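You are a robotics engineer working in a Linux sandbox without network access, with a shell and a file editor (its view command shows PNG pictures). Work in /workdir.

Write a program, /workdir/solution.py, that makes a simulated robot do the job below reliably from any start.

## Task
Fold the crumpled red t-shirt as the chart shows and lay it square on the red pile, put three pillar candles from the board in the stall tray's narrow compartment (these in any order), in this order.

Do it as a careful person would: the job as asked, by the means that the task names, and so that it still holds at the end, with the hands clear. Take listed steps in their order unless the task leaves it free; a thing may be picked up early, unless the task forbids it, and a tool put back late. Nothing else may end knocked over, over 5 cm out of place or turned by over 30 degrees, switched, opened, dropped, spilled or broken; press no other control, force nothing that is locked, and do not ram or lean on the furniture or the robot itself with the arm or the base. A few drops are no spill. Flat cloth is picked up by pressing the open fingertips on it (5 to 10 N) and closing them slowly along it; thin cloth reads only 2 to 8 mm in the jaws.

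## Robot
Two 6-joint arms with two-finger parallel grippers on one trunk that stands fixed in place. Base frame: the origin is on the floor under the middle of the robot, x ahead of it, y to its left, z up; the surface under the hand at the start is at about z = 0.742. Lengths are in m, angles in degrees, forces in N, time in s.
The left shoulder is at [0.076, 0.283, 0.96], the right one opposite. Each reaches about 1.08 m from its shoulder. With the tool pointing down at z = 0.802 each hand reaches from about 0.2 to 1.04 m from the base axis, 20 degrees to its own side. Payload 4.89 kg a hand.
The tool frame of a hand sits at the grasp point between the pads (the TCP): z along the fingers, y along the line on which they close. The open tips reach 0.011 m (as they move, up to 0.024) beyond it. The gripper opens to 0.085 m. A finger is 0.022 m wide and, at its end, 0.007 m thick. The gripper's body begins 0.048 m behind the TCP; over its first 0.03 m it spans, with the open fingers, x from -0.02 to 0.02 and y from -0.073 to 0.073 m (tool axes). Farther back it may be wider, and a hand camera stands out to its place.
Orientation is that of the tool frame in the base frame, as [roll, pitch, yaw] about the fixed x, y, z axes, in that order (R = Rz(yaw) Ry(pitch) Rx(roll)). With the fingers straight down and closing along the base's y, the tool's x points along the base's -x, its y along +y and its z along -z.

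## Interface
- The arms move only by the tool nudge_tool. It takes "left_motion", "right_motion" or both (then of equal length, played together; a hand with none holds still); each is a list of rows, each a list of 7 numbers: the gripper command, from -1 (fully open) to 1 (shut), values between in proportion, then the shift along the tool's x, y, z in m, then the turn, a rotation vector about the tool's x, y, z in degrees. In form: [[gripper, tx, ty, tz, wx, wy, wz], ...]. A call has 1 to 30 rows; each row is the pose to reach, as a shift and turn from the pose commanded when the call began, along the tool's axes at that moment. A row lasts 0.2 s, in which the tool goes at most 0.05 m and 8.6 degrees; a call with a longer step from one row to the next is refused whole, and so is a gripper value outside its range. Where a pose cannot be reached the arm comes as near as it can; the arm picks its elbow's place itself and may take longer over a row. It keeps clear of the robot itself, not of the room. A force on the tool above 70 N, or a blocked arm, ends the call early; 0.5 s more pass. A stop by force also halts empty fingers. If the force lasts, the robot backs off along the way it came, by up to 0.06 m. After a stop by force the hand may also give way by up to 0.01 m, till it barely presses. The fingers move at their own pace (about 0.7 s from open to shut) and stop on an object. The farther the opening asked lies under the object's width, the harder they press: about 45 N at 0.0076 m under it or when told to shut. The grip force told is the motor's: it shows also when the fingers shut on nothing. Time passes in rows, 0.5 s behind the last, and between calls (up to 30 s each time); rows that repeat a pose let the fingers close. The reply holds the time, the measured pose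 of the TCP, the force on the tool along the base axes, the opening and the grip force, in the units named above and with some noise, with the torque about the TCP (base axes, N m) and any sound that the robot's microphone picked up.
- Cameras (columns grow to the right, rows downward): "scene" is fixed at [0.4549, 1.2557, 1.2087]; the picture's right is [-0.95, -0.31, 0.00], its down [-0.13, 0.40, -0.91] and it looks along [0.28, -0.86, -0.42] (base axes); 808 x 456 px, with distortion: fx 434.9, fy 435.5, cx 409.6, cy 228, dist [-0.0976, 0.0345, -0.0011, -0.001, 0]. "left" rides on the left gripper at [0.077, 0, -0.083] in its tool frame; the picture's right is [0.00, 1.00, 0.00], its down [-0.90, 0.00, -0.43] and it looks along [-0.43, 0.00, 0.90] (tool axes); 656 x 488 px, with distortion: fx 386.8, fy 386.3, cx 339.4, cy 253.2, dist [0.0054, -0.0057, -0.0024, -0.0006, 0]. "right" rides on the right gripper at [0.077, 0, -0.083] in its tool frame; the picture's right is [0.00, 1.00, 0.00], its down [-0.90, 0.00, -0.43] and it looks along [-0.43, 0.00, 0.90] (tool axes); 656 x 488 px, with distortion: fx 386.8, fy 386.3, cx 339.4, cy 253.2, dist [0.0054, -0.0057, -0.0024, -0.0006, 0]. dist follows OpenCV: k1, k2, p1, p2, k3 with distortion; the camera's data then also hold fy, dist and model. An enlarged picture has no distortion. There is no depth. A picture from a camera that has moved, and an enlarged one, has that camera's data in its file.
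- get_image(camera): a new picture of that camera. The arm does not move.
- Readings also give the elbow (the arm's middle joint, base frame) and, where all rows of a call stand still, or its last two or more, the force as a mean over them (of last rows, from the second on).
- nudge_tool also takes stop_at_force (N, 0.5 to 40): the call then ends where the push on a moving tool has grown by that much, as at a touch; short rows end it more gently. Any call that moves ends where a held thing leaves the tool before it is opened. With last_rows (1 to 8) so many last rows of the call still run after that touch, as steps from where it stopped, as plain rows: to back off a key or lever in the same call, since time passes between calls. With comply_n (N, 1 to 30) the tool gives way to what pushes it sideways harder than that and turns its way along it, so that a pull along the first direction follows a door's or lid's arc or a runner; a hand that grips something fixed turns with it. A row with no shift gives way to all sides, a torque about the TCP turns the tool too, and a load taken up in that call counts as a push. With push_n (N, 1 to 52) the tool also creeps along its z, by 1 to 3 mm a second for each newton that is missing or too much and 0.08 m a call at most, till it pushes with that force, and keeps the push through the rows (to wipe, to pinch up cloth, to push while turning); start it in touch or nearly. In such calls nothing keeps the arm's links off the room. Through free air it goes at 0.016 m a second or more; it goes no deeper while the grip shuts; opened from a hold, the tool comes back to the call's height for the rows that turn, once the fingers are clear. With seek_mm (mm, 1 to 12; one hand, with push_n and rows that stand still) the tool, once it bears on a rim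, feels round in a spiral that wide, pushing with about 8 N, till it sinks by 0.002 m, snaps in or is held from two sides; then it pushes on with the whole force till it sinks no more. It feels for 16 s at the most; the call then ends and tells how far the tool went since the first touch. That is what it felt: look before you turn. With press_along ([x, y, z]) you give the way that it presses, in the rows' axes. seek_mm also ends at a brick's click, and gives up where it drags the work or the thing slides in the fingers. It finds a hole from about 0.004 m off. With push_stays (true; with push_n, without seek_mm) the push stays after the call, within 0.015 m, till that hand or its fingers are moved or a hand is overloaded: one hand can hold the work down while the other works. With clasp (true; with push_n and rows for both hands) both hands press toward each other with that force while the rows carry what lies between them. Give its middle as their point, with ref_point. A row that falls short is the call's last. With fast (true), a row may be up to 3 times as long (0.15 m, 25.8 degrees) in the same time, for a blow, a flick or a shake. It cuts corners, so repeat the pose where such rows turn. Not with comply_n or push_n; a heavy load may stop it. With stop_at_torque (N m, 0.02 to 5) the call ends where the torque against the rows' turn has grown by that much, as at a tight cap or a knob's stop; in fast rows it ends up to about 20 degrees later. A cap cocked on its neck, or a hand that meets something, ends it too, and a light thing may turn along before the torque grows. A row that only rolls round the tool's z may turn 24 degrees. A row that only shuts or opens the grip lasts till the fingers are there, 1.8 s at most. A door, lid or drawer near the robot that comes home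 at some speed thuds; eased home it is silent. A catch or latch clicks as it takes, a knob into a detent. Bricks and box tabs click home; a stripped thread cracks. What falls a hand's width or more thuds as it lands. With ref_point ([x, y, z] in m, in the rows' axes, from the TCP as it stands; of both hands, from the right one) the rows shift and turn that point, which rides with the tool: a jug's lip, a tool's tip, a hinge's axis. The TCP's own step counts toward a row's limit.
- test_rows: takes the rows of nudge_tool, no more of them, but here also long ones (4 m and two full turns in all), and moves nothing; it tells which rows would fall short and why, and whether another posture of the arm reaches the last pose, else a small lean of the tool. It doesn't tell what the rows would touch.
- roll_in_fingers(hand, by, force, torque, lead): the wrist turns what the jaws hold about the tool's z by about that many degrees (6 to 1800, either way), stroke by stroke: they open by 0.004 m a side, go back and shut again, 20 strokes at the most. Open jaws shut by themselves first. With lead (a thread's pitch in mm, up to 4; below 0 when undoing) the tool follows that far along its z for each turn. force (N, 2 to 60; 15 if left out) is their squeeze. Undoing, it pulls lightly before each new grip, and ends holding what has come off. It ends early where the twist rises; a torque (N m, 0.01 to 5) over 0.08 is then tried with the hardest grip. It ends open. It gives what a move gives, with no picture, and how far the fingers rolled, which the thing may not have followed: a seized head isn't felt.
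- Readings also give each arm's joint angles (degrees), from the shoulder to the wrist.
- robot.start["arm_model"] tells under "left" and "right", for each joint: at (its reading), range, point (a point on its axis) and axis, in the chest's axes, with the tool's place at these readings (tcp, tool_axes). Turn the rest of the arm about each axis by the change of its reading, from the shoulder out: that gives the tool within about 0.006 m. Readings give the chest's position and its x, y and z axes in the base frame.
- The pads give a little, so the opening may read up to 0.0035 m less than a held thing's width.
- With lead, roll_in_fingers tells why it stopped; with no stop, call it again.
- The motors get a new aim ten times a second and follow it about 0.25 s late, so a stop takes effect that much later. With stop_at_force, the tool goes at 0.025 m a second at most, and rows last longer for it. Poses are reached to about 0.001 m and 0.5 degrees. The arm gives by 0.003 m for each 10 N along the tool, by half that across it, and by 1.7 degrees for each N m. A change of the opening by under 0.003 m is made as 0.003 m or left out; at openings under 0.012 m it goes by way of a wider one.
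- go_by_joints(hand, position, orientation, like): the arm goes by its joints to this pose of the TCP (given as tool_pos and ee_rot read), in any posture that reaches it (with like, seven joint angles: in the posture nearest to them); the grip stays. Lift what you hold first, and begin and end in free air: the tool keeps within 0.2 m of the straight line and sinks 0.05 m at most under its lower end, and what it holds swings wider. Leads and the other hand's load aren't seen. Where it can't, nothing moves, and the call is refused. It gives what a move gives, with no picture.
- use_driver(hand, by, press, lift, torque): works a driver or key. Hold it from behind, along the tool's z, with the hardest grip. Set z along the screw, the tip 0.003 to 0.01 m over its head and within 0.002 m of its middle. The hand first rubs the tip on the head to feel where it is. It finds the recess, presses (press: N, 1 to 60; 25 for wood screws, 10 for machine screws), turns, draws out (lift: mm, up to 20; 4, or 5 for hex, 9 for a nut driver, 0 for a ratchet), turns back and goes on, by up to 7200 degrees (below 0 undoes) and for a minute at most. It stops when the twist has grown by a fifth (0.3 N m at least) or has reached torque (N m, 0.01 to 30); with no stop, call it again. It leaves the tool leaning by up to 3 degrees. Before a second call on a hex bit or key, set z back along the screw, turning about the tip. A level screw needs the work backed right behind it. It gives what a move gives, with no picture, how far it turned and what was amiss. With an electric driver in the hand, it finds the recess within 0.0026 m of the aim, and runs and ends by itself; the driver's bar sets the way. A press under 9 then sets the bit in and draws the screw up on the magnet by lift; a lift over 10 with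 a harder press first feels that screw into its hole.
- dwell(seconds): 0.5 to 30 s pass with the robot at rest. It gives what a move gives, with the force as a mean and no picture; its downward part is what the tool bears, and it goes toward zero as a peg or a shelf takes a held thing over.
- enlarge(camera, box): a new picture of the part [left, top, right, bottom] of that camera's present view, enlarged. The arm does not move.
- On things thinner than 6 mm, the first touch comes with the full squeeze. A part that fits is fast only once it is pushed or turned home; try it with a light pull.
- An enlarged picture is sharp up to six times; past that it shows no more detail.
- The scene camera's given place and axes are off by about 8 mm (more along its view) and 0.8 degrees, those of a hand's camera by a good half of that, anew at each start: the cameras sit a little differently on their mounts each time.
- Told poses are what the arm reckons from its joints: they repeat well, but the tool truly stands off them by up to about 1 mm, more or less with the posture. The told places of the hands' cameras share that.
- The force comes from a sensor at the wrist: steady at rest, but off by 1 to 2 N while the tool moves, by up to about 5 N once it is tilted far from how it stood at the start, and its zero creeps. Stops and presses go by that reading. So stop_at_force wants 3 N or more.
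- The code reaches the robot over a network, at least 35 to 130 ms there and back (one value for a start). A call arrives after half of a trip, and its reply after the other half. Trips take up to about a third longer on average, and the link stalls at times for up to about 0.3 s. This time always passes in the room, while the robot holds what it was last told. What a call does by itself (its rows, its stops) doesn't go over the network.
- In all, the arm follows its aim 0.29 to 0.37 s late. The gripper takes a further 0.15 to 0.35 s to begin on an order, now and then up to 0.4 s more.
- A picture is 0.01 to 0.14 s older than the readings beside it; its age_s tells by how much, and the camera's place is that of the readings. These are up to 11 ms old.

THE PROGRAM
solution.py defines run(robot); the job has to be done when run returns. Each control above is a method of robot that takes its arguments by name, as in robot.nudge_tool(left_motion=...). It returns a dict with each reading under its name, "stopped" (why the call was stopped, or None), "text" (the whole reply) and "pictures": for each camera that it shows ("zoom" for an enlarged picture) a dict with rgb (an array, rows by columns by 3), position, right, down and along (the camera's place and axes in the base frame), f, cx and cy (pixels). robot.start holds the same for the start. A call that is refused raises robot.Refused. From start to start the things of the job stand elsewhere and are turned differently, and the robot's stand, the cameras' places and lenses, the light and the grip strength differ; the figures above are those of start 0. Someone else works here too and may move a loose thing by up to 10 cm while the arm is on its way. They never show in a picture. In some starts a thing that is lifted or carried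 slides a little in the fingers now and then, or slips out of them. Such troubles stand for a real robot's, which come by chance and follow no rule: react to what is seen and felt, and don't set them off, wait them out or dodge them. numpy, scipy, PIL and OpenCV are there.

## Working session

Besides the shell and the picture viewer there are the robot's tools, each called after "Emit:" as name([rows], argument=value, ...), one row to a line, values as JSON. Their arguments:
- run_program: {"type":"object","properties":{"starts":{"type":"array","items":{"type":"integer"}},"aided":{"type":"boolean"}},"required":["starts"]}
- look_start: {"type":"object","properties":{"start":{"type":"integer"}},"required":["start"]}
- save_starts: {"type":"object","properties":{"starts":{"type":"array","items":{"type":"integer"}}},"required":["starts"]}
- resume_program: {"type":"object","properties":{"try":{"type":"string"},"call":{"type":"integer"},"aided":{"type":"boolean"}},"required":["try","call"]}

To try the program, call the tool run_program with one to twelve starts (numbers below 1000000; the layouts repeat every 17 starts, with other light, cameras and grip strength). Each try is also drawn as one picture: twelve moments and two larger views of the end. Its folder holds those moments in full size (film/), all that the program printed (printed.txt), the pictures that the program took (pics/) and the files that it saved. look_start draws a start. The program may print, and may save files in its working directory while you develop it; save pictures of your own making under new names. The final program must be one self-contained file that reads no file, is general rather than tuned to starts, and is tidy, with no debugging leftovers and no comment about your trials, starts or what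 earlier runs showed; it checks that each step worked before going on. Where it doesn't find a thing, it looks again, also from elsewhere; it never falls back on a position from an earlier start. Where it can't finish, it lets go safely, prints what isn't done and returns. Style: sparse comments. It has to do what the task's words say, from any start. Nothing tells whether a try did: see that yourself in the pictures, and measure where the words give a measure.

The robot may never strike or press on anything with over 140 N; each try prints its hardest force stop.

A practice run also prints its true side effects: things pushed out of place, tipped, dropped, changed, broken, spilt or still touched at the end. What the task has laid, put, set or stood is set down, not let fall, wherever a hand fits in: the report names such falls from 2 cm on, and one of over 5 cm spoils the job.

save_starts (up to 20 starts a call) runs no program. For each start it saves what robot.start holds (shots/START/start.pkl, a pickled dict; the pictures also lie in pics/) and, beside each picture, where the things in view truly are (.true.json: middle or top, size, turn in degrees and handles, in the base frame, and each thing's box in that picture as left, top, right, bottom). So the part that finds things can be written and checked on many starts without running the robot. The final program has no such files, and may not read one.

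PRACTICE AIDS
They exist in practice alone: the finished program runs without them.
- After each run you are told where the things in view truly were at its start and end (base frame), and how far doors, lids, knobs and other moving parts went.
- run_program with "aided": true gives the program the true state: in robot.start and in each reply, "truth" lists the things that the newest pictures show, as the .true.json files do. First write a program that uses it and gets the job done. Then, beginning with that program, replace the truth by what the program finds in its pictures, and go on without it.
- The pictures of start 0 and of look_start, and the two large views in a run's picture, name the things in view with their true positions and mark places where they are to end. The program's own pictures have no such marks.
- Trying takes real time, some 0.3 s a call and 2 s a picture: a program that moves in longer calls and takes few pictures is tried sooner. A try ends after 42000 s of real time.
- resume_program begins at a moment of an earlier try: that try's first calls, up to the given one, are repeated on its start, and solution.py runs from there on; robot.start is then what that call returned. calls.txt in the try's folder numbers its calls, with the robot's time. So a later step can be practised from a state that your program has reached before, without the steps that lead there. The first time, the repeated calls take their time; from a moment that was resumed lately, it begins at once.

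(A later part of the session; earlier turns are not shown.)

```bash
cd /workdir && cat src/85_stacking.py src/90_candles.py; cat dev/debug.py; cat /tmp/batch.py; cat /tmp/t4.py
```

```text
# ---------------------------------------------------------------- onto the pile

# Ahead of the packet's middle, height and lean of the hands that lay it down and leave it.
LAYING = [(0.143, 0.3, 0), (0.143, 0.22, 0), (0.06, 0.195, 0), (-0.01, 0.13, 15), (-0.08, 0.054, 30),
          (-0.105, 0.018, 35), (-0.13, 0.038, 35), (-0.136, 0.13, 25)]
TOE_IN = 10  # keeps the hanging sides from splaying
# Ahead, to either side and height of the hands that pat its sides in and its top flat.
SIDE_PAT = [(0.068, 0.14, 0.07), (0.068, 0.14, 0.007), (0.068, 0.087, 0.008), (0.068, 0.135, 0.009), (0.068, 0.135, 0.06)]
TOP_PATS = [(ahead, 0.068, height) for ahead in (0.07, 0, -0.08) for height in (0.06, 0.01, 0.06)]


class Stacker(Folder):
    def __init__(self, robot):
        super().__init__(robot)
        self.home, self.leeway = None, 0.0

    def slide_tray(self, goal, beside=None):
        def station(hand, place, height):
            return Station({hand: at_height(place.point(NEAR_RIM), self.bench.z + height)},
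                           place.heading + 90, pinch=True)

        for _ in range(3):
            self.see_stall(beside)
            tray, pile = self.bench.stall
            if length(tray.xy - goal.xy) < 0.012 and abs(wrap(tray.heading - goal.heading)) < 4:
                return
            above, down, slide, up = self.route(*([
                station(hand, *spot) for spot in ((tray, 0.07), (tray, 0.011), (goal, 0.011), (goal, 0.1))]
                for hand in HANDS), twists=[0], stiffness=RIGID)
            self.travel(self.alone(above[-1]), 0.04)
            self.grasp(down, 0, RIM_WIDTH)
            self.follow(slide, speed=0.1)
            self.bench.update(stall=Stall(goal, pile._replace(place=carried_along(pile.place, tray, goal))))
            self.release(0.035, up)
        raise Setback('the tray did not follow')

    def return_tray(self):
        if self.home:
            self.slide_tray(self.home)
            self.home = None

    def carry(self, start, goal, surface):
        """Lift the shirt at its waist, so that the hem hangs behind the collar, and lay it down collar first."""
        over = goal.shifted(LAYING[0][0])
        stations = [self.pair(start, 0, WAIST_GRIP, 0.07), self.pair(start, 0, WAIST_GRIP, 0.004, pinch=True)]
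        stations += [self.pair(Place(xy, heading), 0, WAIST_GRIP, 0.35) for xy, heading
                     in zip(np.linspace(start.xy, over.xy, 3, False), np.linspace(start.heading, over.heading, 3, False))]
        stations += [self.pair(goal, ahead, WAIST_GRIP, surface + height, lean) for ahead, height, lean in LAYING]
        stations[3:] = [station._replace(toe_in=TOE_IN) for station in stations[3:]]
        above, down, lift, *lay, clear, up = self.route(stations, twists=(0, -15, 15), stiffness=(0.04, 0))
        self.pinch(above, down, 0.046)
        self.follow(lift, speed=0.15)
        self.check_hold()
        self.follow(*lay[:3], speed=0.15)
        self.bench.shirt = goal.xy
        self.follow(*lay[3:], speed=0.05)
        self.release(0.02, clear, up)

    def stack(self, strip):
        box, waist = strip_box(strip), strip.shifted(WAIST)
        self.see_stall(box)
        plan = plan_handover(self.bench, box, 0)
        if plan.rest:
            self.carry(waist.shifted(-0.008), plan.rest, 0)
            box, fault = Cloth(self.overlook(plan.rest.xy, 0.5, [(0, 0)]), self.bench).packet(plan.rest.heading)
            if fault > self.leeway + 0.012:
                self.open_packet(box.place, 0)
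                raise Setback('the folded shirt is not neat')
            waist = box.place.shifted(0.02 - box.ahead)
            plan = plan_handover(self.bench, box, 0.02 - box.ahead, HANDOVERS[:2])
        if plan.tray:
            self.home = self.home or self.bench.stall.tray
            self.attempt(lambda: self.slide_tray(plan.tray, box), 3)
        self.carry(waist, self.bench.stall.pile.place, PILE_TOP)
        if not self.attempt(self.square_up, 2):
            self.leeway += 0.002
            raise Setback('the folded shirt is not neat and square on the pile')

    def square_up(self):
        """Pat the folded shirt into shape; tell whether it lies neat and square on the pile."""
        above, *legs = self.route([self.pair(self.bench.stall.pile.place, ahead, half_span, PILE_TOP + height)
                                   for ahead, half_span, height in SIDE_PAT + TOP_PATS], twists=[0])
        self.travel(above[-1], 0.05)
        self.follow(*([levelled(poses, 0.05) for poses in leg] for leg in legs), speed=0.06)
        cloth, pile = Cloth([self.see_stall()], self.bench, on_pile=True), self.bench.stall.pile.place
        (packet, _, _), fault = cloth.packet(pile.heading)
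        askew = max(map(abs, pile.local(packet.xy))) + PACKET * abs(np.radians(packet.heading - pile.heading))
        return max(fault, askew - 0.018) < self.leeway

    def open_packet(self, packet, surface):
        """Lift the folded shirt by a corner of its waist, so that it falls open, and lay it aside."""
        above, down = self.route(*([
            Station({hand: at_height(packet.point(-0.08, 0.045 * side), self.bench.z + surface + z)},
                    packet.heading + 90, pinch=True) for z in (0.07, 0.005)]
            for hand in HANDS for side in (1, -1)))
        self.pinch(above, down, 0.035, feel=True)
        self.hangs_short = True
        self.lay_aside(*self.holding)
        self.let_go()

    def place_shirt(self):
        on_pile = self.bench.off_tray(self.bench.shirt) < 0
        self.return_tray()
        if on_pile:
            self.open_packet(self.bench.stall.pile.place, PILE_TOP)
        self.stack(self.fold_sides())

    def let_go(self):
        """Set down what is held, open the hands and raise them."""
        arms, bench = self.arms, self.bench
        for hand in sorted(self.holding, key=arms.grips):
            with contextlib.suppress(Setback, self.robot.Refused):
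                height = arms.pose(hand).tip[2] - bench.z
                if arms.grips(hand) and arms.opening[hand]:
                    arms.move([hand], Step([moved(arms.poses([hand]), -height * UP)]), stop_at_force=5)
                elif arms.grips(hand) and len(self.holding) == 1 and height > 0.1:
                    self.lay_aside(hand)
            self.holding.remove(hand)
            with contextlib.suppress(Setback, self.robot.Refused):
                rise = max(bench.z + 0.16 - arms.pose(hand).tip[2], 0) * UP
                arms.move([hand], Step(opening=min(arms.width(hand) + 0.025, FULL_OPEN)),
                          Step([moved(arms.poses([hand]), rise)]))

    def attempt(self, step, tries):
        for left in reversed(range(tries)):
            try:
                return step()
            except (Setback, self.robot.Refused):
                self.let_go()
                if not left:
                    raise


# ---------------------------------------------------------------- candles

SLOTS = np.array([-0.074, 0, 0.074])
CANDLE_GRIP = 0.047  # over its foot


class Job(Stacker):
    def stocked(self, xy):
        return outside(Box(self.bench.stall.tray.shifted(COMPARTMENT), 0.015, 0.1), xy) < 0

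    def grip_yaws(self, xy):
        """Penalties and yaws with which the fingers keep off the other candles."""
        yaws = np.arange(0, 180, 22.5)
        fingers = Place(xy, yaws[:, None]).point(0, np.array([-0.055, -0.035, 0.035, 0.055]))
        gaps = nearest(fingers, self.bench.candles) - CANDLE_RADIUS
        return [(penalty, yaw) for penalty, yaw in zip(excess(0.05 - gaps, 0.01), yaws) if penalty < 8]

    def candle_route(self, xy, goal):
        def stations(hand, pick, put):
            swept = pick + outward(hand, goal) - outward(hand, xy)
            put = swept + wrap(put - swept, 180)
            return [Station({hand: at_height(spot, self.bench.z + CANDLE_GRIP - TIP + z)}, yaw, pinch=True)
                    for spot, z, yaw in ((xy, 0.138, pick), (xy, BOARD_TOP, pick), (xy, over, pick), (goal, over, put),
                                         (goal, 0.045, put), (goal, 0, put), (goal, 0.1, put))]

        lane = Place(xy, bearing(goal - xy)).point(*patch(0, length(goal - xy), 0.03, 0.01))
        over = self.bench.highest(lane) + 0.045
        legs = self.route(*((a + b, stations(hand, pick, put))
                            for hand in HANDS if distance_from(hand, [xy, goal]).max() < 1.03
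                            for a, pick in self.grip_yaws(xy) for b, put in self.grip_yaws(goal)),
                          twists=[0], stiffness=RIGID)
        # The candle is held at the TCP, not at the fingertips.
        return [[{hand: Pose(tip + TIP * (R[:, 2] + UP), R) for hand, (tip, R) in poses.items()} for poses in leg]
                for leg in legs]

    def move_candle(self, xy, goal):
        bench, others = self.bench, [other for other in self.bench.candles if other is not xy]
        bench.update(candles=others)
        try:
            legs = self.candle_route(xy, goal)
        except Setback:
            goal = plan_relay(bench, xy)
            legs = self.candle_route(xy, goal)
        finally:
            bench.update(candles=others + [xy])
        above, down, lift, over, lower, put, up = legs
        hand, = above[-1]
        self.travel(self.alone(above[-1]), FULL_OPEN)
        shift = min((seen - xy for seen in self.see_candles(xy, self.look(hand), 0.06)), key=length, default=None)
        if shift is None or length(shift) > 0.015:
            raise Setback('the candle is not where it was')
        down, lift = ([moved(poses, at_height(shift, 0)) for poses in leg] for leg in (above + down, lift))
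        self.grasp(down, 2 * CANDLE_RADIUS - 0.005, 2 * CANDLE_RADIUS)
        bench.update(candles=others + [goal])
        self.follow(lift, over)
        self.set_down(hand, lower, put)
        self.release(0.062, up)

    def set_down(self, hand, lower, put):
        """A high touch means a rim, unless it is as high to both sides: then the candle has slid."""
        for across in (0, -0.008, 0.008, 0):
            shift = at_height(across * toward(self.bench.stall.tray.heading), 0)
            self.follow([moved(lower[-1], shift)], speed=0.12)
            if not self.arms.move([hand], Step([moved(put[-1], shift - 0.015 * UP)], speed=0.015), stop_at_force=4):
                raise Setback('the candle did not touch down')
            if self.arms.pose(hand).tip[2] < put[-1][hand].tip[2] + TRAY_RIM / 2:
                return

    def stand_up(self, fallen):
        """Take a fallen candle with the fingers leaning to its foot, and lean them back by a quarter turn."""
        def way(hand, flip, lean, turn):
            yaw = fallen.heading + flip
            return [self.alone({hand: Pose(at_height(xy, bench.z + 0.07) + TIP * R[:, 2], R)}) for xy, R in (
                (fallen.point(0.006), tool(yaw, lean)), (spot, tool(yaw + turn, lean - 90 * np.sign(lean))))]

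        def raised(by):
            return [moved(self.arms.poses([hand]), by * UP)]

        bench, spot = self.bench, plan_relay(self.bench, fallen.xy)
        hand, (pick, put) = max(((h, way(h, *grip, turn)) for turn in (0, 45, -45, 90, -90, 135, -135) for h in HANDS
                                 for grip in ((0, -50), (0, -40), (180, 35))),
                                key=lambda option: min(*slack(bench, option[1]), 0.025))
        self.travel(pick, 0.075)
        self.arms.move([hand], Step(raised(-0.065), speed=0.02), stop_at_force=4)
        self.grasp(raised(0.007), 2 * CANDLE_RADIUS - 0.005, 2 * CANDLE_RADIUS)
        self.follow([{hand: pick[hand]}])
        self.travel(put)
        self.arms.move([hand], Step(raised(-0.05), speed=0.015), stop_at_force=4)
        self.release(0.075, raised(0.1))
        bench.update(candles=bench.candles + [spot])
        return spot

    def check_candles(self, spot):
        """Look for candles near a spot, and stand up one that has fallen."""
        view, = self.overlook(spot, 0.5, [(0, 0)])
        seen, fallen = self.see_candles(spot, view), find_fallen_candle(view, spot, self.bench.z)
        if fallen and self.bench.inside(fallen.xy) > -0.02:
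            fallen = find_fallen_candle(*self.overlook(fallen.xy, 0.4, [(0, 0)]), fallen.xy, self.bench.z, 0.06)
            if fallen:
                return self.see_candles(self.stand_up(fallen))
        return seen

    def loose_candle(self):
        """Look where candles were last, then all about the board and from there to the tray."""
        bench = self.bench
        compartment = bench.stall.tray.point(COMPARTMENT)
        known = sorted((xy for xy in bench.candles if not self.stocked(xy)), key=lambda xy: length(xy - compartment))
        lane = Place(bench.board, bearing(compartment - bench.board))
        spots = [lane.point(ahead, left) for left in (0, -0.2, 0.2)
                 for ahead in np.arange(-0.05, length(compartment - bench.board), 0.22)]
        for spot in known + [xy for xy in spots if bench.inside(xy) > -0.03]:
            loose = [xy for xy in self.check_candles(spot) if not self.stocked(xy)]
            if loose:
                return min(loose, key=lambda xy: length(xy - compartment))
        raise Setback('no more candles were found')

    def stock_candles(self):
        bench = self.bench
        for _ in range(3 * len(SLOTS)):
            self.see_stall()
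            self.check_candles(bench.stall.tray.point(COMPARTMENT))
            if sum(map(self.stocked, bench.candles)) >= len(SLOTS):
                return
            xy = self.loose_candle()
            free = [slot for slot in bench.stall.tray.point(COMPARTMENT, SLOTS)
                    if nearest(slot, [other for other in bench.candles if other is not xy]) > 0.055]
            if not free:
                raise Setback('the compartment has no free place')
            self.move_candle(xy, max(free, key=lambda slot: length(slot - bench.board)))
        raise Setback('the candles did not stay in the compartment')


def run(robot):
    job = Job(robot)
    steps = [('finding the things', job.survey, 2), ('folding the shirt onto the pile', job.place_shirt, 12),
             ('putting the tray back', job.return_tray, 3), ('putting the candles in the tray', job.stock_candles, 8)]
    for i, (_, step, tries) in enumerate(steps):
        try:
            job.attempt(step, tries)
        except (Setback, robot.Refused) as trouble:
            print(f"Not done: {', '.join(name for name, *_ in steps[i:])} ({trouble}).")
            return
    print('The shirt lies folded on the pile and three candles stand in the narrow compartment.')


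import sys, os, pickle, time
np.set_printoptions(precision=3, suppress=True, linewidth=200)
class Spy:
    """logs calls and saves pictures"""
    def __init__(s, robot):
        sys.stdout = open('log.txt', 'w', buffering=1)
        s.r, s.Refused, s.start, s.n, s.t0, s.truth = robot, robot.Refused, robot.start, 0, time.time(), {}
        if 'left_tool_pos' not in s.start: s.start = robot.dwell(seconds=.5)
        s.last = s.start; s.calls = 0
        s.k = int(os.getcwd().split('start')[-1])
        global SPY; SPY = s
    def where(s):
        f = sys._getframe(2); out = []
        while f and f.f_code.co_name != 'run':
            if f.f_code.co_name[0] != '<': out.append(f.f_code.co_name)
            f = f.f_back
        return [o for o in out[::-1] if o not in ('move', 'picture', 'look', 'attempt', 'traced')]
    def save(s, tag, **d):
        s.n += 1; pickle.dump(dict(d, tag=tag), open(f'p{s.n:03d}.pkl', 'wb')); return s.n
    def __getattr__(s, name):
        def call(**kw):
            s.calls += 1; r = getattr(s.r, name)(**kw); w = s.where()
            if name in ('get_image', 'enlarge'):
                p = next(iter(r['pictures'].values()))
                n = s.save('/'.join(w[-2:]), **p, truth=r.get('truth'), cam=kw['camera'], reading={k: v for k, v in s.last.items() if k[:4] in ('left', 'righ')})
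                t = [t for t in r.get('truth') or [] if t['name'] == 'red t-shirt']
                for x in r.get('truth') or []: s.truth[x['name']] = x
                print('pic', n, kw['camera'], '/'.join(w), t and {k: t[0].get(k) for k in ('own_corners', 'neck', 'top_z')})
            elif name == 'test_rows':
                if 'short' in r['text']: print('TEST', '/'.join(w), r['text'][:400])
            else:
                s.last = r
                print(f"  [{'/'.join(w[-3:])}] t={r['time']} real={time.time()-s.t0:.0f}", *[f"{h[0]}: p={r[h+'_tool_pos']} F={r.get(h+'_mean force', r[h+'_ft_force'])} w={r[h+'_gripper_width']}" for h in HANDS if h + '_motion' in kw],
                      *[l[:150] for l in r['text'].split('\n') if not l.startswith(('time', 'left_', 'right_', 'chest', 'left joints', 'right joints'))])
            return r
        return call
def film(tag, box=None):
    r = SPY.r.enlarge(camera='scene', box=list(box)) if box else SPY.r.get_image(camera='scene')
    print('film', SPY.save(tag, **next(iter(r['pictures'].values())), truth=r.get('truth'), cam='scene'), tag)
def shot(tag, xyz, r=.22):
    global SCENE
    if 'SCENE' not in globals(): SCENE = View(SPY.r.get_image(camera='scene')['pictures']['scene'])
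    u, v = SCENE.project(np.array(xyz)); d = min(220, 435 * r / length(xyz - SCENE.eye)); u, v = np.clip(u, d, 807 - d), np.clip(v, d, 455 - d)
    film(tag, [int(u - d), int(v - d), int(u + d), int(v + d)])
_route = best_route
def best_route(*a, **k):
    legs = _route(*a, **k)
    print('  route', *[f"{h[0]}: yaw {bearing(legs[0][-1][h].R[:,1])-90:.0f} leans {[int(np.degrees(np.arccos(min(1,-l[-1][h].R[2,2])))+.5) for l in legs]}" for h in legs[0][0]])
    return legs
_Cloth = Cloth.__init__
def _cloth(s, views, bench, *a, **k):
    _Cloth(s, views, bench, *a, **k)
    g = Grid(Place(s.middle, 0), .33, .33, .0012); pts = at_height(g.xy, bench.z + .005 + PILE_TOP * any(a)); im = np.zeros(g.shape + (3,), np.uint8)
    for v in views[::-1]:
        m = v.shows(pts); im[m] = cv2.remap(v.rgb, v.project(pts).astype(np.float32), None, 1)[m]
    c = s.collar(); print('  collar', round(s.misfit, 1), c)
    for P, col, r in [(s.outline[::4], (0, 0, 255), 1)] + ([(c.grips, (0, 255, 0), 3)] if c and c.grips is not None else []):
        for q in g.index(P).T: cv2.circle(im, (int(q[1]), int(q[0])), r, col, -1)
    SPY.save('ortho', rgb=im[::-1, ::-1].copy())
Cloth.__init__ = _cloth
_flat=Cloth.flat
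def flat(s,near,tucked=(),untidy=()):
    p=_flat(s,near,tucked,untidy); q=p or near; m=abs(s.misses(q,silhouette(tucked,untidy))); a,l=q.local(s.outline)
    print('flat',p and (p.xy,round(p.heading)),tucked,untidy,'q80 %.3f max %.3f'%(np.quantile(m,.8),m.max()),'off',np.array(near.local(q.xy)),'%.1f'%(q.heading-near.heading),'ext',np.array([a.max(),a.min(),l.max(),l.min()]),[int(s.neat(q,k,k in tucked)) for k in (1,-1)])
    pp=s.print_place(q)
    if pp: print('  print',np.array(q.local(pp.xy)),'%.1f'%(pp.heading-q.heading),len(s.printed))
    return p
Cloth.flat=flat
_collar=Cloth.collar
def collar(s,e=None):
    c=_collar(s,e)
    if e: print('  expected collar',round(s.misfit,1),c and np.array(e.local(c.place.xy)),c and round(c.place.heading-e.heading))
    return c
Cloth.collar=collar
_packet=Cloth.packet
def packet(c,heading):
    pile=c.bench.stall.pile.place; r=lambda x:np.round(1000*np.array(x)).astype(int)
    shot('packet',at_height(c.middle,c.bench.z+.05),.18)
    box,fault=_packet(c,heading); e=fit_box(c.outline,heading); pr=c.print_place(box.place.shifted(box.ahead))
    print('packet box',r([2*e.ahead,2*e.left]),'ext',r([2*box.ahead,2*box.left]),'at',r(pile.local(box.place.xy)),'%.1f'%(box.place.heading-heading),'out',r(outside(e,c.outline).max()),'print',r(box.place.local(pr.xy)),round(pr.heading-box.place.heading),'fault',r(fault))
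    t=SPY.truth.get('red t-shirt')
    if t: print('packet true',[(round(1000*a),round(1000*b)) for k in ('corners','own_corners') for a,b in zip(*pile.local(np.array(t[k])))],'high %d'%(1000*(t['top_z']-(c.bench.z+PILE_TOP))))
    return box,fault
Cloth.packet=packet
def _plain(x):
    if isinstance(x, tuple) and hasattr(x, '_fields'): return ('@', type(x).__name__, [_plain(v) for v in x])
    if isinstance(x, dict): return {k: _plain(v) for k, v in x.items()}
    return x
def _rich(x):
    if isinstance(x, tuple) and len(x) == 3 and isinstance(x[0], str) and x[0] == '@': return globals()[x[1]](*map(_rich, x[2]))
    if isinstance(x, dict): return {k: _rich(v) for k, v in x.items()}
    return x
def keep(job, name="state", **more):
    pickle.dump(_plain(dict(bench=job.bench.__dict__, mounts=job.mounts, tints=job.tints, **more)), open(name + '.pkl', 'wb'))
def restore(job, path):
    d = _rich(pickle.load(open(path, 'rb'))); job.bench = Bench.__new__(Bench); job.bench.__dict__ = d['bench']; job.mounts, job.tints = d['mounts'], d['tints']; return d
import traceback
_run = run
_let_go = Stacker.let_go
def let_go(s):
    e = sys.exc_info()
    if e[1]: print('NOTE', e[1], [x.name for x in traceback.extract_tb(e[2])][1:], 't=%s' % SPY.last['time'])
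    LIMIT[0] -= 1
    if LIMIT[0] < 0: raise RuntimeError('too many setbacks')
    _let_go(s)
Stacker.let_go = let_go
LIMIT = [99]
def _trace(cls, name):
    old = getattr(cls, name)
    def traced(s, *a, **k):
        print('STEP', name, 'call', SPY.calls, 't=%s' % SPY.last['time'], *[x.side for x in a if isinstance(x, Layout)], *[x for x in a if isinstance(x, (str, int, float))], *[x for x in a if isinstance(x, Place)])
        keep(s, 'state%d' % SPY.calls, home=s.home, args={i: x for i, x in enumerate(a) if not isinstance(x, Cloth)})
        COUNT[name] = COUNT.get(name, 99) - 1
        if COUNT[name] < 0: raise RuntimeError('enough ' + name)
        return old(s, *a, **k)
    setattr(cls, name, traced)
COUNT = {}
for _n in 'unfurl draw lay_out tuck stack carry square_up slide_tray open_packet stock_candles'.split(): _trace(Job, _n)
def run(robot):
    try: main(Spy(robot))
    except Exception: print('CRASH', traceback.format_exc())
def top_view(s, tag):
    pile = s.bench.stall.pile.place
    v = s.overlook(pile.xy, .5, [(0, 0)])[0]; g = Grid(pile, .16, .15, .001)
    im = cv2.remap(v.rgb, v.project(at_height(g.xy, s.bench.z + PILE_TOP + .013)).astype(np.float32), None, cv2.INTER_CUBIC)
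    q = g.index(pile.point(np.array([-.122, .122]), np.array([-.105, .105]))).astype(int); cv2.rectangle(im, (q[1, 0], q[0, 0]), (q[1, 1], q[0, 1]), (0, 255, 0), 1)
    SPY.save('top ' + tag, rgb=im[::-1, ::-1].copy()); t = SPY.truth.get('red t-shirt')
    if t: print('packet', tag, [(round(1000*a),round(1000*b)) for k in ('corners','own_corners') for a,b in zip(*pile.local(np.array(t[k])))], 'high %d' % (1000 * (t['top_z'] - s.bench.z - PILE_TOP)))
_square_up = Job.square_up
def square_up(s):
    shot('prepat',at_height(s.bench.stall.pile.place.xy,s.bench.z+.05),.18); ok = _square_up(s); top_view(s, 'patted'); return ok
Job.square_up = square_up
_creases = Cloth.creases
def creases(c, *a):
    w = _creases(c, *a); print('  creases %.3f' % w); return w
Cloth.creases = creases
def main(robot): LIMIT[0]=5; COUNT.update(unfurl=6,tuck=8,stack=2); _run(robot)
exec(open('/tmp/t3.py').read().split("if __name__")[0])
class C:
    def __init__(s,xy,h): s.outline=np.array([xy]); s.h=h; s.middle=xy
    def corners(s): return toward(np.array([s.h])),np.array([.5])
for k in map(int,sys.argv[1:] or range(17)):
    for h in HANDS:
        f,_=job(ST[k]); b=f.bench; f.robot.w=.006
        D=plan_draw(b,h);c,T=plan_trail(b,h,-32); d=distance_from(h,b.shirt)
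        print(k,h,'heap %.2f'%d,'cost %.1f'%c,T.xy.round(2),round(T.heading),'draw',D.xy.round(2),round(D.heading),flush=True)
        f.look=lambda h:None
        try:
            xy=b.shirt-.06*toward(outward(h,b.shirt)) if d<1.08 else D.point(-.3)
            f.trail(*f.corner(C(xy,k*47.),{h:0}),T,-32); o=OTHER[h]
            f.overlook(T.xy,.42,[(-.03,0)],o)
            a,dn=f.route([Station({o:at_height(T.xy,b.z+z)},T.heading,pinch=True) for z in(.06,.012)]); f.pinch(a,dn,.04,True)
            f.draw(h,D)
        except Setback as e:
            print('   FAIL',e,[(x.name) for x in traceback.extract_tb(e.__traceback__)])
```

```bash
cd /workdir && cat src/40_scene.py src/45_shirt.py
```

```text
# ---------------------------------------------------------------- things on the table

TRAY_HALF = (0.182, 0.122)
TRAY_RIM = 0.022
RIM_WIDTH = 0.006
COMPARTMENT = -0.144  # ahead of the tray's middle
NEAR_RIM = -0.179
PILE_TOP = 0.047
CANDLE_RADIUS = 0.0235
CANDLE_HEIGHT = 0.075
BOARD_TOP = 0.006
SHELF_DEPTH = 0.32  # of the shelves on the wall behind the table
SHELF_HEIGHT = 0.69
LOW_SHELF_DEPTH = 0.25
ROOM = Grid(Place(np.array([0.85, 0.1]), 0), 0.75, 1.1, 0.005)

Box = namedtuple('Box', 'place ahead left')
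Stall = namedtuple('Stall', 'tray pile')


def tidy(mask, cells=1):
    return ndimage.binary_opening(ndimage.binary_closing(mask, iterations=cells), iterations=cells)


def blob(mask, weight):
    """The connected part of the mask that holds the most weight."""
    labels, count = ndimage.label(mask)
    sums = ndimage.sum(weight, labels, np.arange(1, count + 1))
    return labels == 1 + np.argmax(sums) if count and max(sums) > 0 else np.zeros_like(mask)


def hull(mask):
    corners = cv2.convexHull(np.int32(np.argwhere(mask)[:, ::-1]))
    return cv2.fillConvexPoly(np.zeros(mask.shape, np.uint8), corners, 1) > 0


def outside(box, xy):
    ahead, left = box.place.local(xy)
    return np.maximum(abs(ahead) - box.ahead, abs(left) - box.left)


def fit_box(outline, heading=None):
    """The box along most of an outline; it heads along its longer side unless told."""
    middle, size, angle = cv2.minAreaRect(np.float32(outline))
    if heading is None:
        heading = angle + 90 * (size[1] > size[0])
    quarters = round((heading - angle) / 90)
    start = [*middle, angle + 90 * quarters, *np.roll(size, quarters) / 2]
    x = optimize.least_squares(lambda x: outside(Box(Place(x[:2], x[2]), *x[3:]), outline), start,
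                               loss='soft_l1', f_scale=0.001, x_scale=[1, 1, 400, 1, 1]).x
    return Box(Place(x[:2], x[2]), *x[3:])


def agreed(views, grid, z, test, share=0.49):
    """The cells that pass the test in more than this share of the views that show them."""
    colours = [view.colours(at_height(grid.xy, z)) for view in views]
    return sum(test(c).astype(int) for c in colours) > share * sum(c.shown.astype(int) for c in colours)


def find_stall(views, grid, table_z, allowed):
    def filled(z, test):
        return ndimage.binary_fill_holes(tidy(agreed(views, grid, table_z + z, test), 2))

    wood = agreed(views, grid, table_z + TRAY_RIM, lambda c: c.wood)
    solid = filled(0.002, lambda c: c.wood | c.red) & filled(TRAY_RIM, lambda c: c.wood | c.red)
    tray = blob(tidy(solid & allowed, 3), wood)
    red = tray & filled(0.03, lambda c: c.red) & filled(0.04, lambda c: c.red)
    pile = blob(red, red)
    if pile.sum() * grid.cell ** 2 < 0.03 or (tray & ~pile).sum() * grid.cell ** 2 < 0.005:
        return None
    place = fit_box(grid.outline(hull(tray))).place
    heading = wrap(place.heading + 180 * (place.local(grid.xy[pile].mean(0))[0] < 0))
    covered = filled(0.002, lambda c: c.red) | filled(TRAY_RIM, lambda c: c.red)
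    whole = blob(solid & allowed & (grid.depth(hull(tray)) > -0.02), tray)
    rim = grid.outline(whole)
    rim = rim[(grid.sample(grid.depth(covered), rim) < -0.004)
              & (grid.sample(grid.depth(hull(tidy(whole & ~covered))), rim) < 0.002 + grid.cell)]
    if len(rim) * grid.cell < 0.2:
        return None
    box = fit_box(rim, heading)
    if abs(box.left - TRAY_HALF[1]) > 0.012 or box.ahead > TRAY_HALF[0] + 0.012:
        return None
    # The pile may hide the far rim.
    place = box.place.shifted(np.subtract(*TRAY_HALF) + box.left - box.ahead)
    return Stall(place, fit_box(grid.outline(pile), place.heading))


def find_candles(view, grid, top_z, sure=0.9):
    """Middles of the bright discs of a candle's width at this height."""
    colours = view.colours(at_height(grid.xy, top_z))
    white = np.float32(np.log(colours.light) - 3 * abs(colours.warm - 0.08))
    middle, contrasts = ndimage.median_filter(white, 7), []
    for spoke in toward(np.arange(0, 360, 15)) / grid.cell:
        inner, outer = (ndimage.shift(white, -spoke * radius, order=1, mode='nearest')
                        for radius in (CANDLE_RADIUS - 0.0055, CANDLE_RADIUS + 0.003))
        contrasts.append(np.clip(inner - outer, -0.12, 0.12 * (inner > middle - 0.35)) / 0.12)
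    table = np.median(colours.light[colours.table]) if colours.table.any() else 150
    score = np.mean(contrasts, 0) * (middle > np.log(0.8 * table))
    score[(grid.depth(colours.shown) < CANDLE_RADIUS) | ndimage.median_filter(colours.wood, 9)] = 0
    labels, count = ndimage.label(score > 0.78)
    return [np.average(grid.xy[labels == i], 0, score[labels == i] - 0.78)
            for i in range(1, count + 1) if score[labels == i].max() > sure]


def find_fallen_candle(view, xy, table_z, around=0.18):
    """The place of its label, which lies nearer the foot, heading to the wick."""
    def share(mask, back, front):
        return grid.sample(mask, places.point(*patch(back, front, 0.02, 0.005))).mean(-1)

    grid = Grid(Place(xy, 0), around, around, 0.002)
    colours = view.colours(at_height(grid.xy, table_z + 1.6 * CANDLE_RADIUS))
    wax = tidy(colours.shown & ~colours.wood & (abs(colours.warm - 0.1) < 0.06) & (colours.light > 80), 2)
    spots = grid.xy[(grid.depth(tidy(colours.wood)) > 0.005) & (grid.depth(wax) > -0.015)]
    headings = np.arange(0, 360, 5)
    places = Place(spots[:, None, None], headings[:, None])
    score = (share(wax, -0.03, -0.013) * share(colours.wood, -0.009, 0.009) * share(wax, 0.013, 0.041)
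             - 0.3 * share(wax, -0.041, -0.035))
    if score.max(initial=0) < 0.55:
        return None
    spot, heading = np.unravel_index(score.argmax(), score.shape)
    return Place(spots[spot], headings[heading])


def distinct(spots):
    return [xy for i, xy in enumerate(spots) if nearest(xy, spots[:i]) > 1.5 * CANDLE_RADIUS]


def bare_table(views, z):
    bare = np.any([tidy(view.colours(at_height(ROOM.xy, z)).table, 2) for view in views], 0)
    if not bare.any():
        raise Setback('the table was not found')
    return blob(bare, bare)


class Bench:
    """What is known of the table: its top, what stands on it and how high."""

    def __init__(self, views, z):
        self.z = z
        bare = bare_table(views, z)
        self.top = top = fit_box(ROOM.outline(hull(bare)))
        back = -np.sign(top.place.local(np.zeros(2))[1]) * top.left
        self.shelves = Box(top.place.shifted(0, back), top.ahead, SHELF_DEPTH)
        self.stall = find_stall(views, ROOM, z, self.inside(ROOM.xy) > 0.005)
        if self.stall is None:
            raise Setback('the stall tray was not found')
        things = (agreed(views, ROOM, z, lambda c: c.shown) & hull(bare) & ~bare
                  & (outside(Box(self.stall.tray, *TRAY_HALF), ROOM.xy) > 0.015))
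        things = ndimage.binary_fill_holes(tidy(things, 2))
        things &= ROOM.depth(tidy(things, 4)) > -0.015
        red = tidy(agreed(views, ROOM, z + 0.02, lambda c: c.red), 2)
        shirt = blob(red & things, red)
        if not shirt.any():
            raise Setback('the shirt was not found')
        self.shirt = self.heap = ROOM.xy[shirt].mean(0)
        fine, off_red = Grid(Place(np.array([0.65, 0.0]), 0), 0.5, 0.8, 0.0025), -ROOM.depth(red)
        tops = [xy for view in views for xy in find_candles(view, fine, z + BOARD_TOP + CANDLE_HEIGHT)]
        tops = [xy for xy in tops if self.inside(xy) > -0.04 and ROOM.sample(off_red, xy) > 0.04]
        if not tops:
            raise Setback('the candles were not found')
        self.candles = distinct(max(([xy for xy in tops if length(xy - one) < 0.2] for one in tops), key=len))
        self.board = np.mean(self.candles, 0)
        # Unknown things are taken to be about as tall as they are wide.
        unknown = np.clip(2.5 * ROOM.depth(things), 0, 0.3) * (length(ROOM.xy - self.shirt) > 0.21)
        self.relief = things * np.where(nearest(ROOM.xy, self.candles) < 0.06, BOARD_TOP, np.maximum(unknown, 0.038))
        self.update()

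    def update(self, **changes):
        vars(self).update(changes)
        relief = np.where(nearest(ROOM.xy, self.candles) < CANDLE_RADIUS, BOARD_TOP + CANDLE_HEIGHT, self.relief)
        self.room, self.tall_room = -ROOM.depth(relief > 0), -ROOM.depth(relief > 0.04)
        heights = np.maximum.reduce([relief, TRAY_RIM * (self.off_tray(ROOM.xy) < 0),
                                     (PILE_TOP + 0.02) * (outside(self.stall.pile, ROOM.xy) < 0)])
        self.heights = self.z + ndimage.maximum_filter(heights, 5)

    def inside(self, xy):
        return -outside(self.top, xy)

    def off_tray(self, xy):
        return outside(Box(self.stall.tray, *TRAY_HALF), xy)

    def off_things(self, xy):
        return ROOM.sample(self.room, xy)

    def off_tall(self, xy):
        return ROOM.sample(self.tall_room, xy)

    def clear(self, xy):
        return np.minimum(self.off_things(xy), self.off_tray(xy))

    def highest(self, xy):
        return ROOM.sample(self.heights, xy).max() - self.z

    def off_shelves(self, xy):
        return abs(self.shelves.place.local(xy)[1]) - self.shelves.left

    def headroom(self, balls):
        """Each ball's distance from what is under it, and from the shelves, which hang lower beside the table."""
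        underside = np.vstack([-UP, at_height(0.75 * toward(np.arange(0, 360, 72)), -0.66)])
        points = balls[..., None, :] + BALL_RADII[:, None, None] * underside
        along, out = map(abs, self.shelves.place.local(balls))
        shelves = np.minimum(np.maximum(out - SHELF_DEPTH, self.z + SHELF_HEIGHT - balls[..., 2]),
                             np.maximum(out - LOW_SHELF_DEPTH, self.shelves.ahead - along))
        return np.minimum((points[..., 2] - ROOM.sample(self.heights, points)).min(-1), shelves - BALL_RADII)


# ---------------------------------------------------------------- the shirt's shape
# Its frame lies between the collar's two corners and heads from hem to collar.

HEM = -0.472
PRINT = -0.163
DIAGONAL = 0.566  # from a hem corner to the other side's sleeve tip
SLEEVE_TIP = (-0.11, 0.255)
BODY = 0.172  # half widths
FOLDED = 0.096
FOLD_LINE = 0.087
SHOULDER = (-0.062, 0.14)
TUCK_GRIPS = (-0.06, -0.44)
TUCK_DRAG = 0.03
WAIST = -0.237
WAIST_GRIP = 0.057
PACKET = 0.12  # half length


def polyline(*corners, step=0.03):
    return np.concatenate([np.linspace(a, b, int(length(np.subtract(b, a)) / step) + 2)
                           for a, b in zip(corners, corners[1:])])


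def mirrored(points):
    return np.concatenate([points, points * (1, -1)])


def patch(back, front, half_width, step=0.065):
    """Points all over a rectangle, as (ahead, left)."""
    axes = [np.linspace(a, b, int((b - a) / step) + 2) for a, b in ((back, front), (-half_width, half_width))]
    return np.reshape(np.meshgrid(*axes), (2, -1))


SLEEVE = polyline((-0.042, 0.157), SLEEVE_TIP, (-0.2, 0.195))
COLLAR = mirrored(polyline((-0.026, 0), (-0.022, 0.028), (-0.002, 0.054), (-0.042, 0.15), step=0.012))
TRUNK = mirrored(polyline((-0.24, BODY), (HEM, BODY), (HEM, 0)))

# Where to take the shoulders, left and right: on the table and in the flat shirt's frame.
Collar = namedtuple('Collar', 'place grips spots')


def silhouette(tucked, untidy):
    points = np.concatenate([COLLAR, TRUNK, *(SLEEVE * (1, side) for side in tucked)])
    for side in tucked:
        points[side * points[:, 1] > FOLDED, 1] = side * FOLDED
    for side in untidy:
        points = points[side * points[:, 1] < (0.08 if -side in untidy else 0.01)]
    return points


class Cloth:
    """The shirt as seen from above."""

    def __init__(self, views, bench, on_pile=False):
        self.views, self.bench, self.z = views, bench, bench.z + 0.005 + (PILE_TOP + 0.013) * on_pile
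        self.grid = grid = Grid(Place(bench.shirt, 0), 0.5, 0.5, 0.002)
        red = agreed(views, grid, self.z, lambda c: c.red, 0.9)
        red &= (on_pile | (bench.off_tray(grid.xy) > -0.005)) & (bench.off_tall(grid.xy) > -0.03)
        self.mask = ndimage.binary_fill_holes(blob(tidy(red), red))
        if self.mask.sum() * grid.cell ** 2 < 0.012:
            raise Setback('the shirt was not found')
        self.middle = grid.xy[self.mask].mean(0)
        self.depths = grid.depth(self.mask)
        self.outline = grid.outline(self.mask)
        self.printed = grid.xy[~red & (self.depths > (0.003 if on_pile else 0.015))]

    def depth(self, xy):
        return self.grid.sample(self.depths, xy)

    def misses(self, place, shape):
        points = place.point(*shape.T)
        return self.depth(points) * (self.bench.off_tray(points) > 0) * (self.bench.inside(points) > 0)

    def flat(self, near, tucked=(), untidy=()):
        """The shirt's place, if its outline is that of a flat one with these sides tucked."""
        shape = silhouette(tucked, untidy)
        place = near.shifted(*optimize.least_squares(lambda x: self.misses(near.shifted(*x), shape), np.zeros(3),
                                                     loss='soft_l1', f_scale=0.002, x_scale=[0.01, 0.01, 3]).x)
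        misses, printed = abs(self.misses(place, shape)), self.print_place(place)
        if printed and np.any(abs(np.subtract(place.local(printed.xy), (PRINT, 0))) > (0.015, 0.025)):
            return None
        return place if np.quantile(misses, 0.8) < 0.015 and misses.max() < 0.04 else None

    def neat(self, shirt, side, tucked):
        """Whether a side has its shoulder whole, and its sleeve either open or all hidden."""
        shoulder = COLLAR[abs(side * COLLAR[:, 1] - 0.05) < 0.04]
        if self.misses(shirt, shoulder).min() < -0.016:
            return False
        if not tucked:
            return self.depth(shirt.point(-0.12, side * 0.18)) > 0
        ahead, left = shirt.local(self.outline)
        return np.max([ahead, HEM - 0.015 - ahead, side * left - FOLDED], 0)[side * left > 0].max() < 0.018

    def fit(self, near, tucked=()):
        """The flat shirt's place and its untidy sides."""
        last = tucked[-1] if tucked else 1
        for untidy in ([], [last], [-last], [1, -1]):
            shirt = self.flat(near, tucked, untidy)
            if shirt and all(self.neat(shirt, side, side in tucked) for side in (1, -1) if side not in untidy):
                return shirt, untidy
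        return None, []

    def creases(self, box, blurs, share):
        """The shading between two blurs that this share of the plain cloth stays under."""
        grid = Grid(*box, 0.002)
        colours = max((view.colours(at_height(grid.xy, self.z)) for view in self.views), key=lambda c: c.shown.sum())
        shade, plain = np.log(colours.light) + colours.warm, grid.depth(colours.red) > 0.007
        fine, coarse = (ndimage.gaussian_filter(shade * plain, blur) / ndimage.gaussian_filter(plain + 1e-6, blur)
                        for blur in blurs)
        return np.quantile(abs(fine - coarse)[plain], share) if plain.any() else np.inf

    def print_place(self, shirt):
        ahead, left = shirt.local(self.printed)
        points = self.printed[(abs(ahead - PRINT) < 0.1) & (abs(left) < 0.08)]
        if len(points) * self.grid.cell ** 2 < 0.001:
            return None
        middle = Place(points.mean(0), shirt.heading)
        ahead, left = middle.local(points)
        flame, text = ahead > ahead.max() - 0.035, ahead < ahead.min() + 0.022
        aside = left[flame].mean() - np.quantile(left[text], [0.02, 0.98]).mean()
        return middle.shifted(0, 0, np.degrees(np.arctan2(aside, ahead[flame].mean() - ahead[text].mean())))

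    def packet(self, heading):
        """The box around the folded shirt, and by how much it misses being neat."""
        edges = fit_box(self.outline, heading)
        low, high = np.quantile(edges.place.local(self.outline), [0, 1], 1)
        box = Box(edges.place.shifted(*(high + low) / 2), *(high - low) / 2)
        printed = self.print_place(box.place.shifted(box.ahead))
        if not printed or abs(printed.heading - box.place.heading) > 12:
            raise Setback('the print is not on top')
        ahead, left = box.place.local(printed.xy)
        ridges = self.creases(Box(box.place, 0.09, 0.072), [(7, 1), (7, 3)], 0.995)
        return box, max(outside(edges, self.outline).max() - 0.016, (ridges - 0.045) / 3,
                        abs(2 * box.left - 0.205) - 0.02, abs(2 * box.ahead - 0.248) - 0.018,
                        abs(left) - 0.014, abs(ahead + 0.055) - 0.02)

    def collar(self, expected=None):
        """Two corners of the outline with a hollow between them and a shoulder to either side."""
        line = ndimage.gaussian_filter1d(self.outline, 1.0, 0, mode='wrap')
        arc = np.cumsum(length(line - np.roll(line, 1, 0)))

        def at(s):
            return np.stack([np.interp(s, arc, part, period=arc[-1]) for part in line.T], -1)

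        middle, half = (part.reshape(-1, 1) for part in np.meshgrid(arc, np.arange(0.05, 0.072, 0.002)))
        sides = np.array([SIDE[hand] for hand in HANDS])
        ends = middle + half * sides
        tips, shoulders = at(ends), at(ends + 0.095 * sides)
        across = tips[:, :1] - tips[:, 1:]
        place = Place(tips.mean(1, keepdims=True), bearing(across) - 90)
        turns = wrap(bearing(at(ends + 0.015) - tips) - bearing(tips - at(ends - 0.015)))
        drop, width = place.local(shoulders)
        misfit = (np.hstack([(length(across) - 0.112) / 0.01, (place.local(at(middle))[0] + 0.02) / 0.009,
                             np.minimum(turns - 70, 0) / 14, (drop + 0.04) / 0.025,
                             (width * sides - 0.14) / 0.012]) ** 2).sum(1)
        if expected:
            off = np.hstack([length(place.xy - expected.xy) / 0.05, wrap(place.heading - expected.heading) / 15])
            misfit += np.minimum(dot(off, off) - 11, 0)
        best = misfit.argmin()
        self.misfit = misfit[best]
        if misfit[best] > 9:
            return None
        place = Place(place.xy[best, 0], wrap(place.heading[best, 0]))
        # A grip moves toward the collar to keep on the cloth and off other things.
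        inward = np.linspace(0, 0.06, 5)[:, None]
        grips = at(ends[best] + (0.095 - inward) * sides) - 0.024 * toward(place.heading + 10 * sides)
        fit = (np.minimum(self.bench.clear(grips), self.bench.inside(grips)) > 0.024) & (self.depth(grips) > 0.006)
        spots = SHOULDER + inward[fit.argmax(0)] * toward(-67)
        return Collar(place, grips[fit.argmax(0), [0, 1]] if fit.any(0).all() else None, spots * [(1, 1), (1, -1)])

    def corners(self):
        """For each point of the outline, the way into the cloth and how blunt it is there."""
        cells = self.grid.xy[::2, ::2][self.mask[::2, ::2]]
        distances = length(self.outline[:, None] - cells)
        near = distances < 0.045
        blunt = near.sum(1) / 800 + (distances < 0.12).sum(1) / 5000
        return unit(near @ cells / near.sum(1)[:, None] - self.outline), blunt
```

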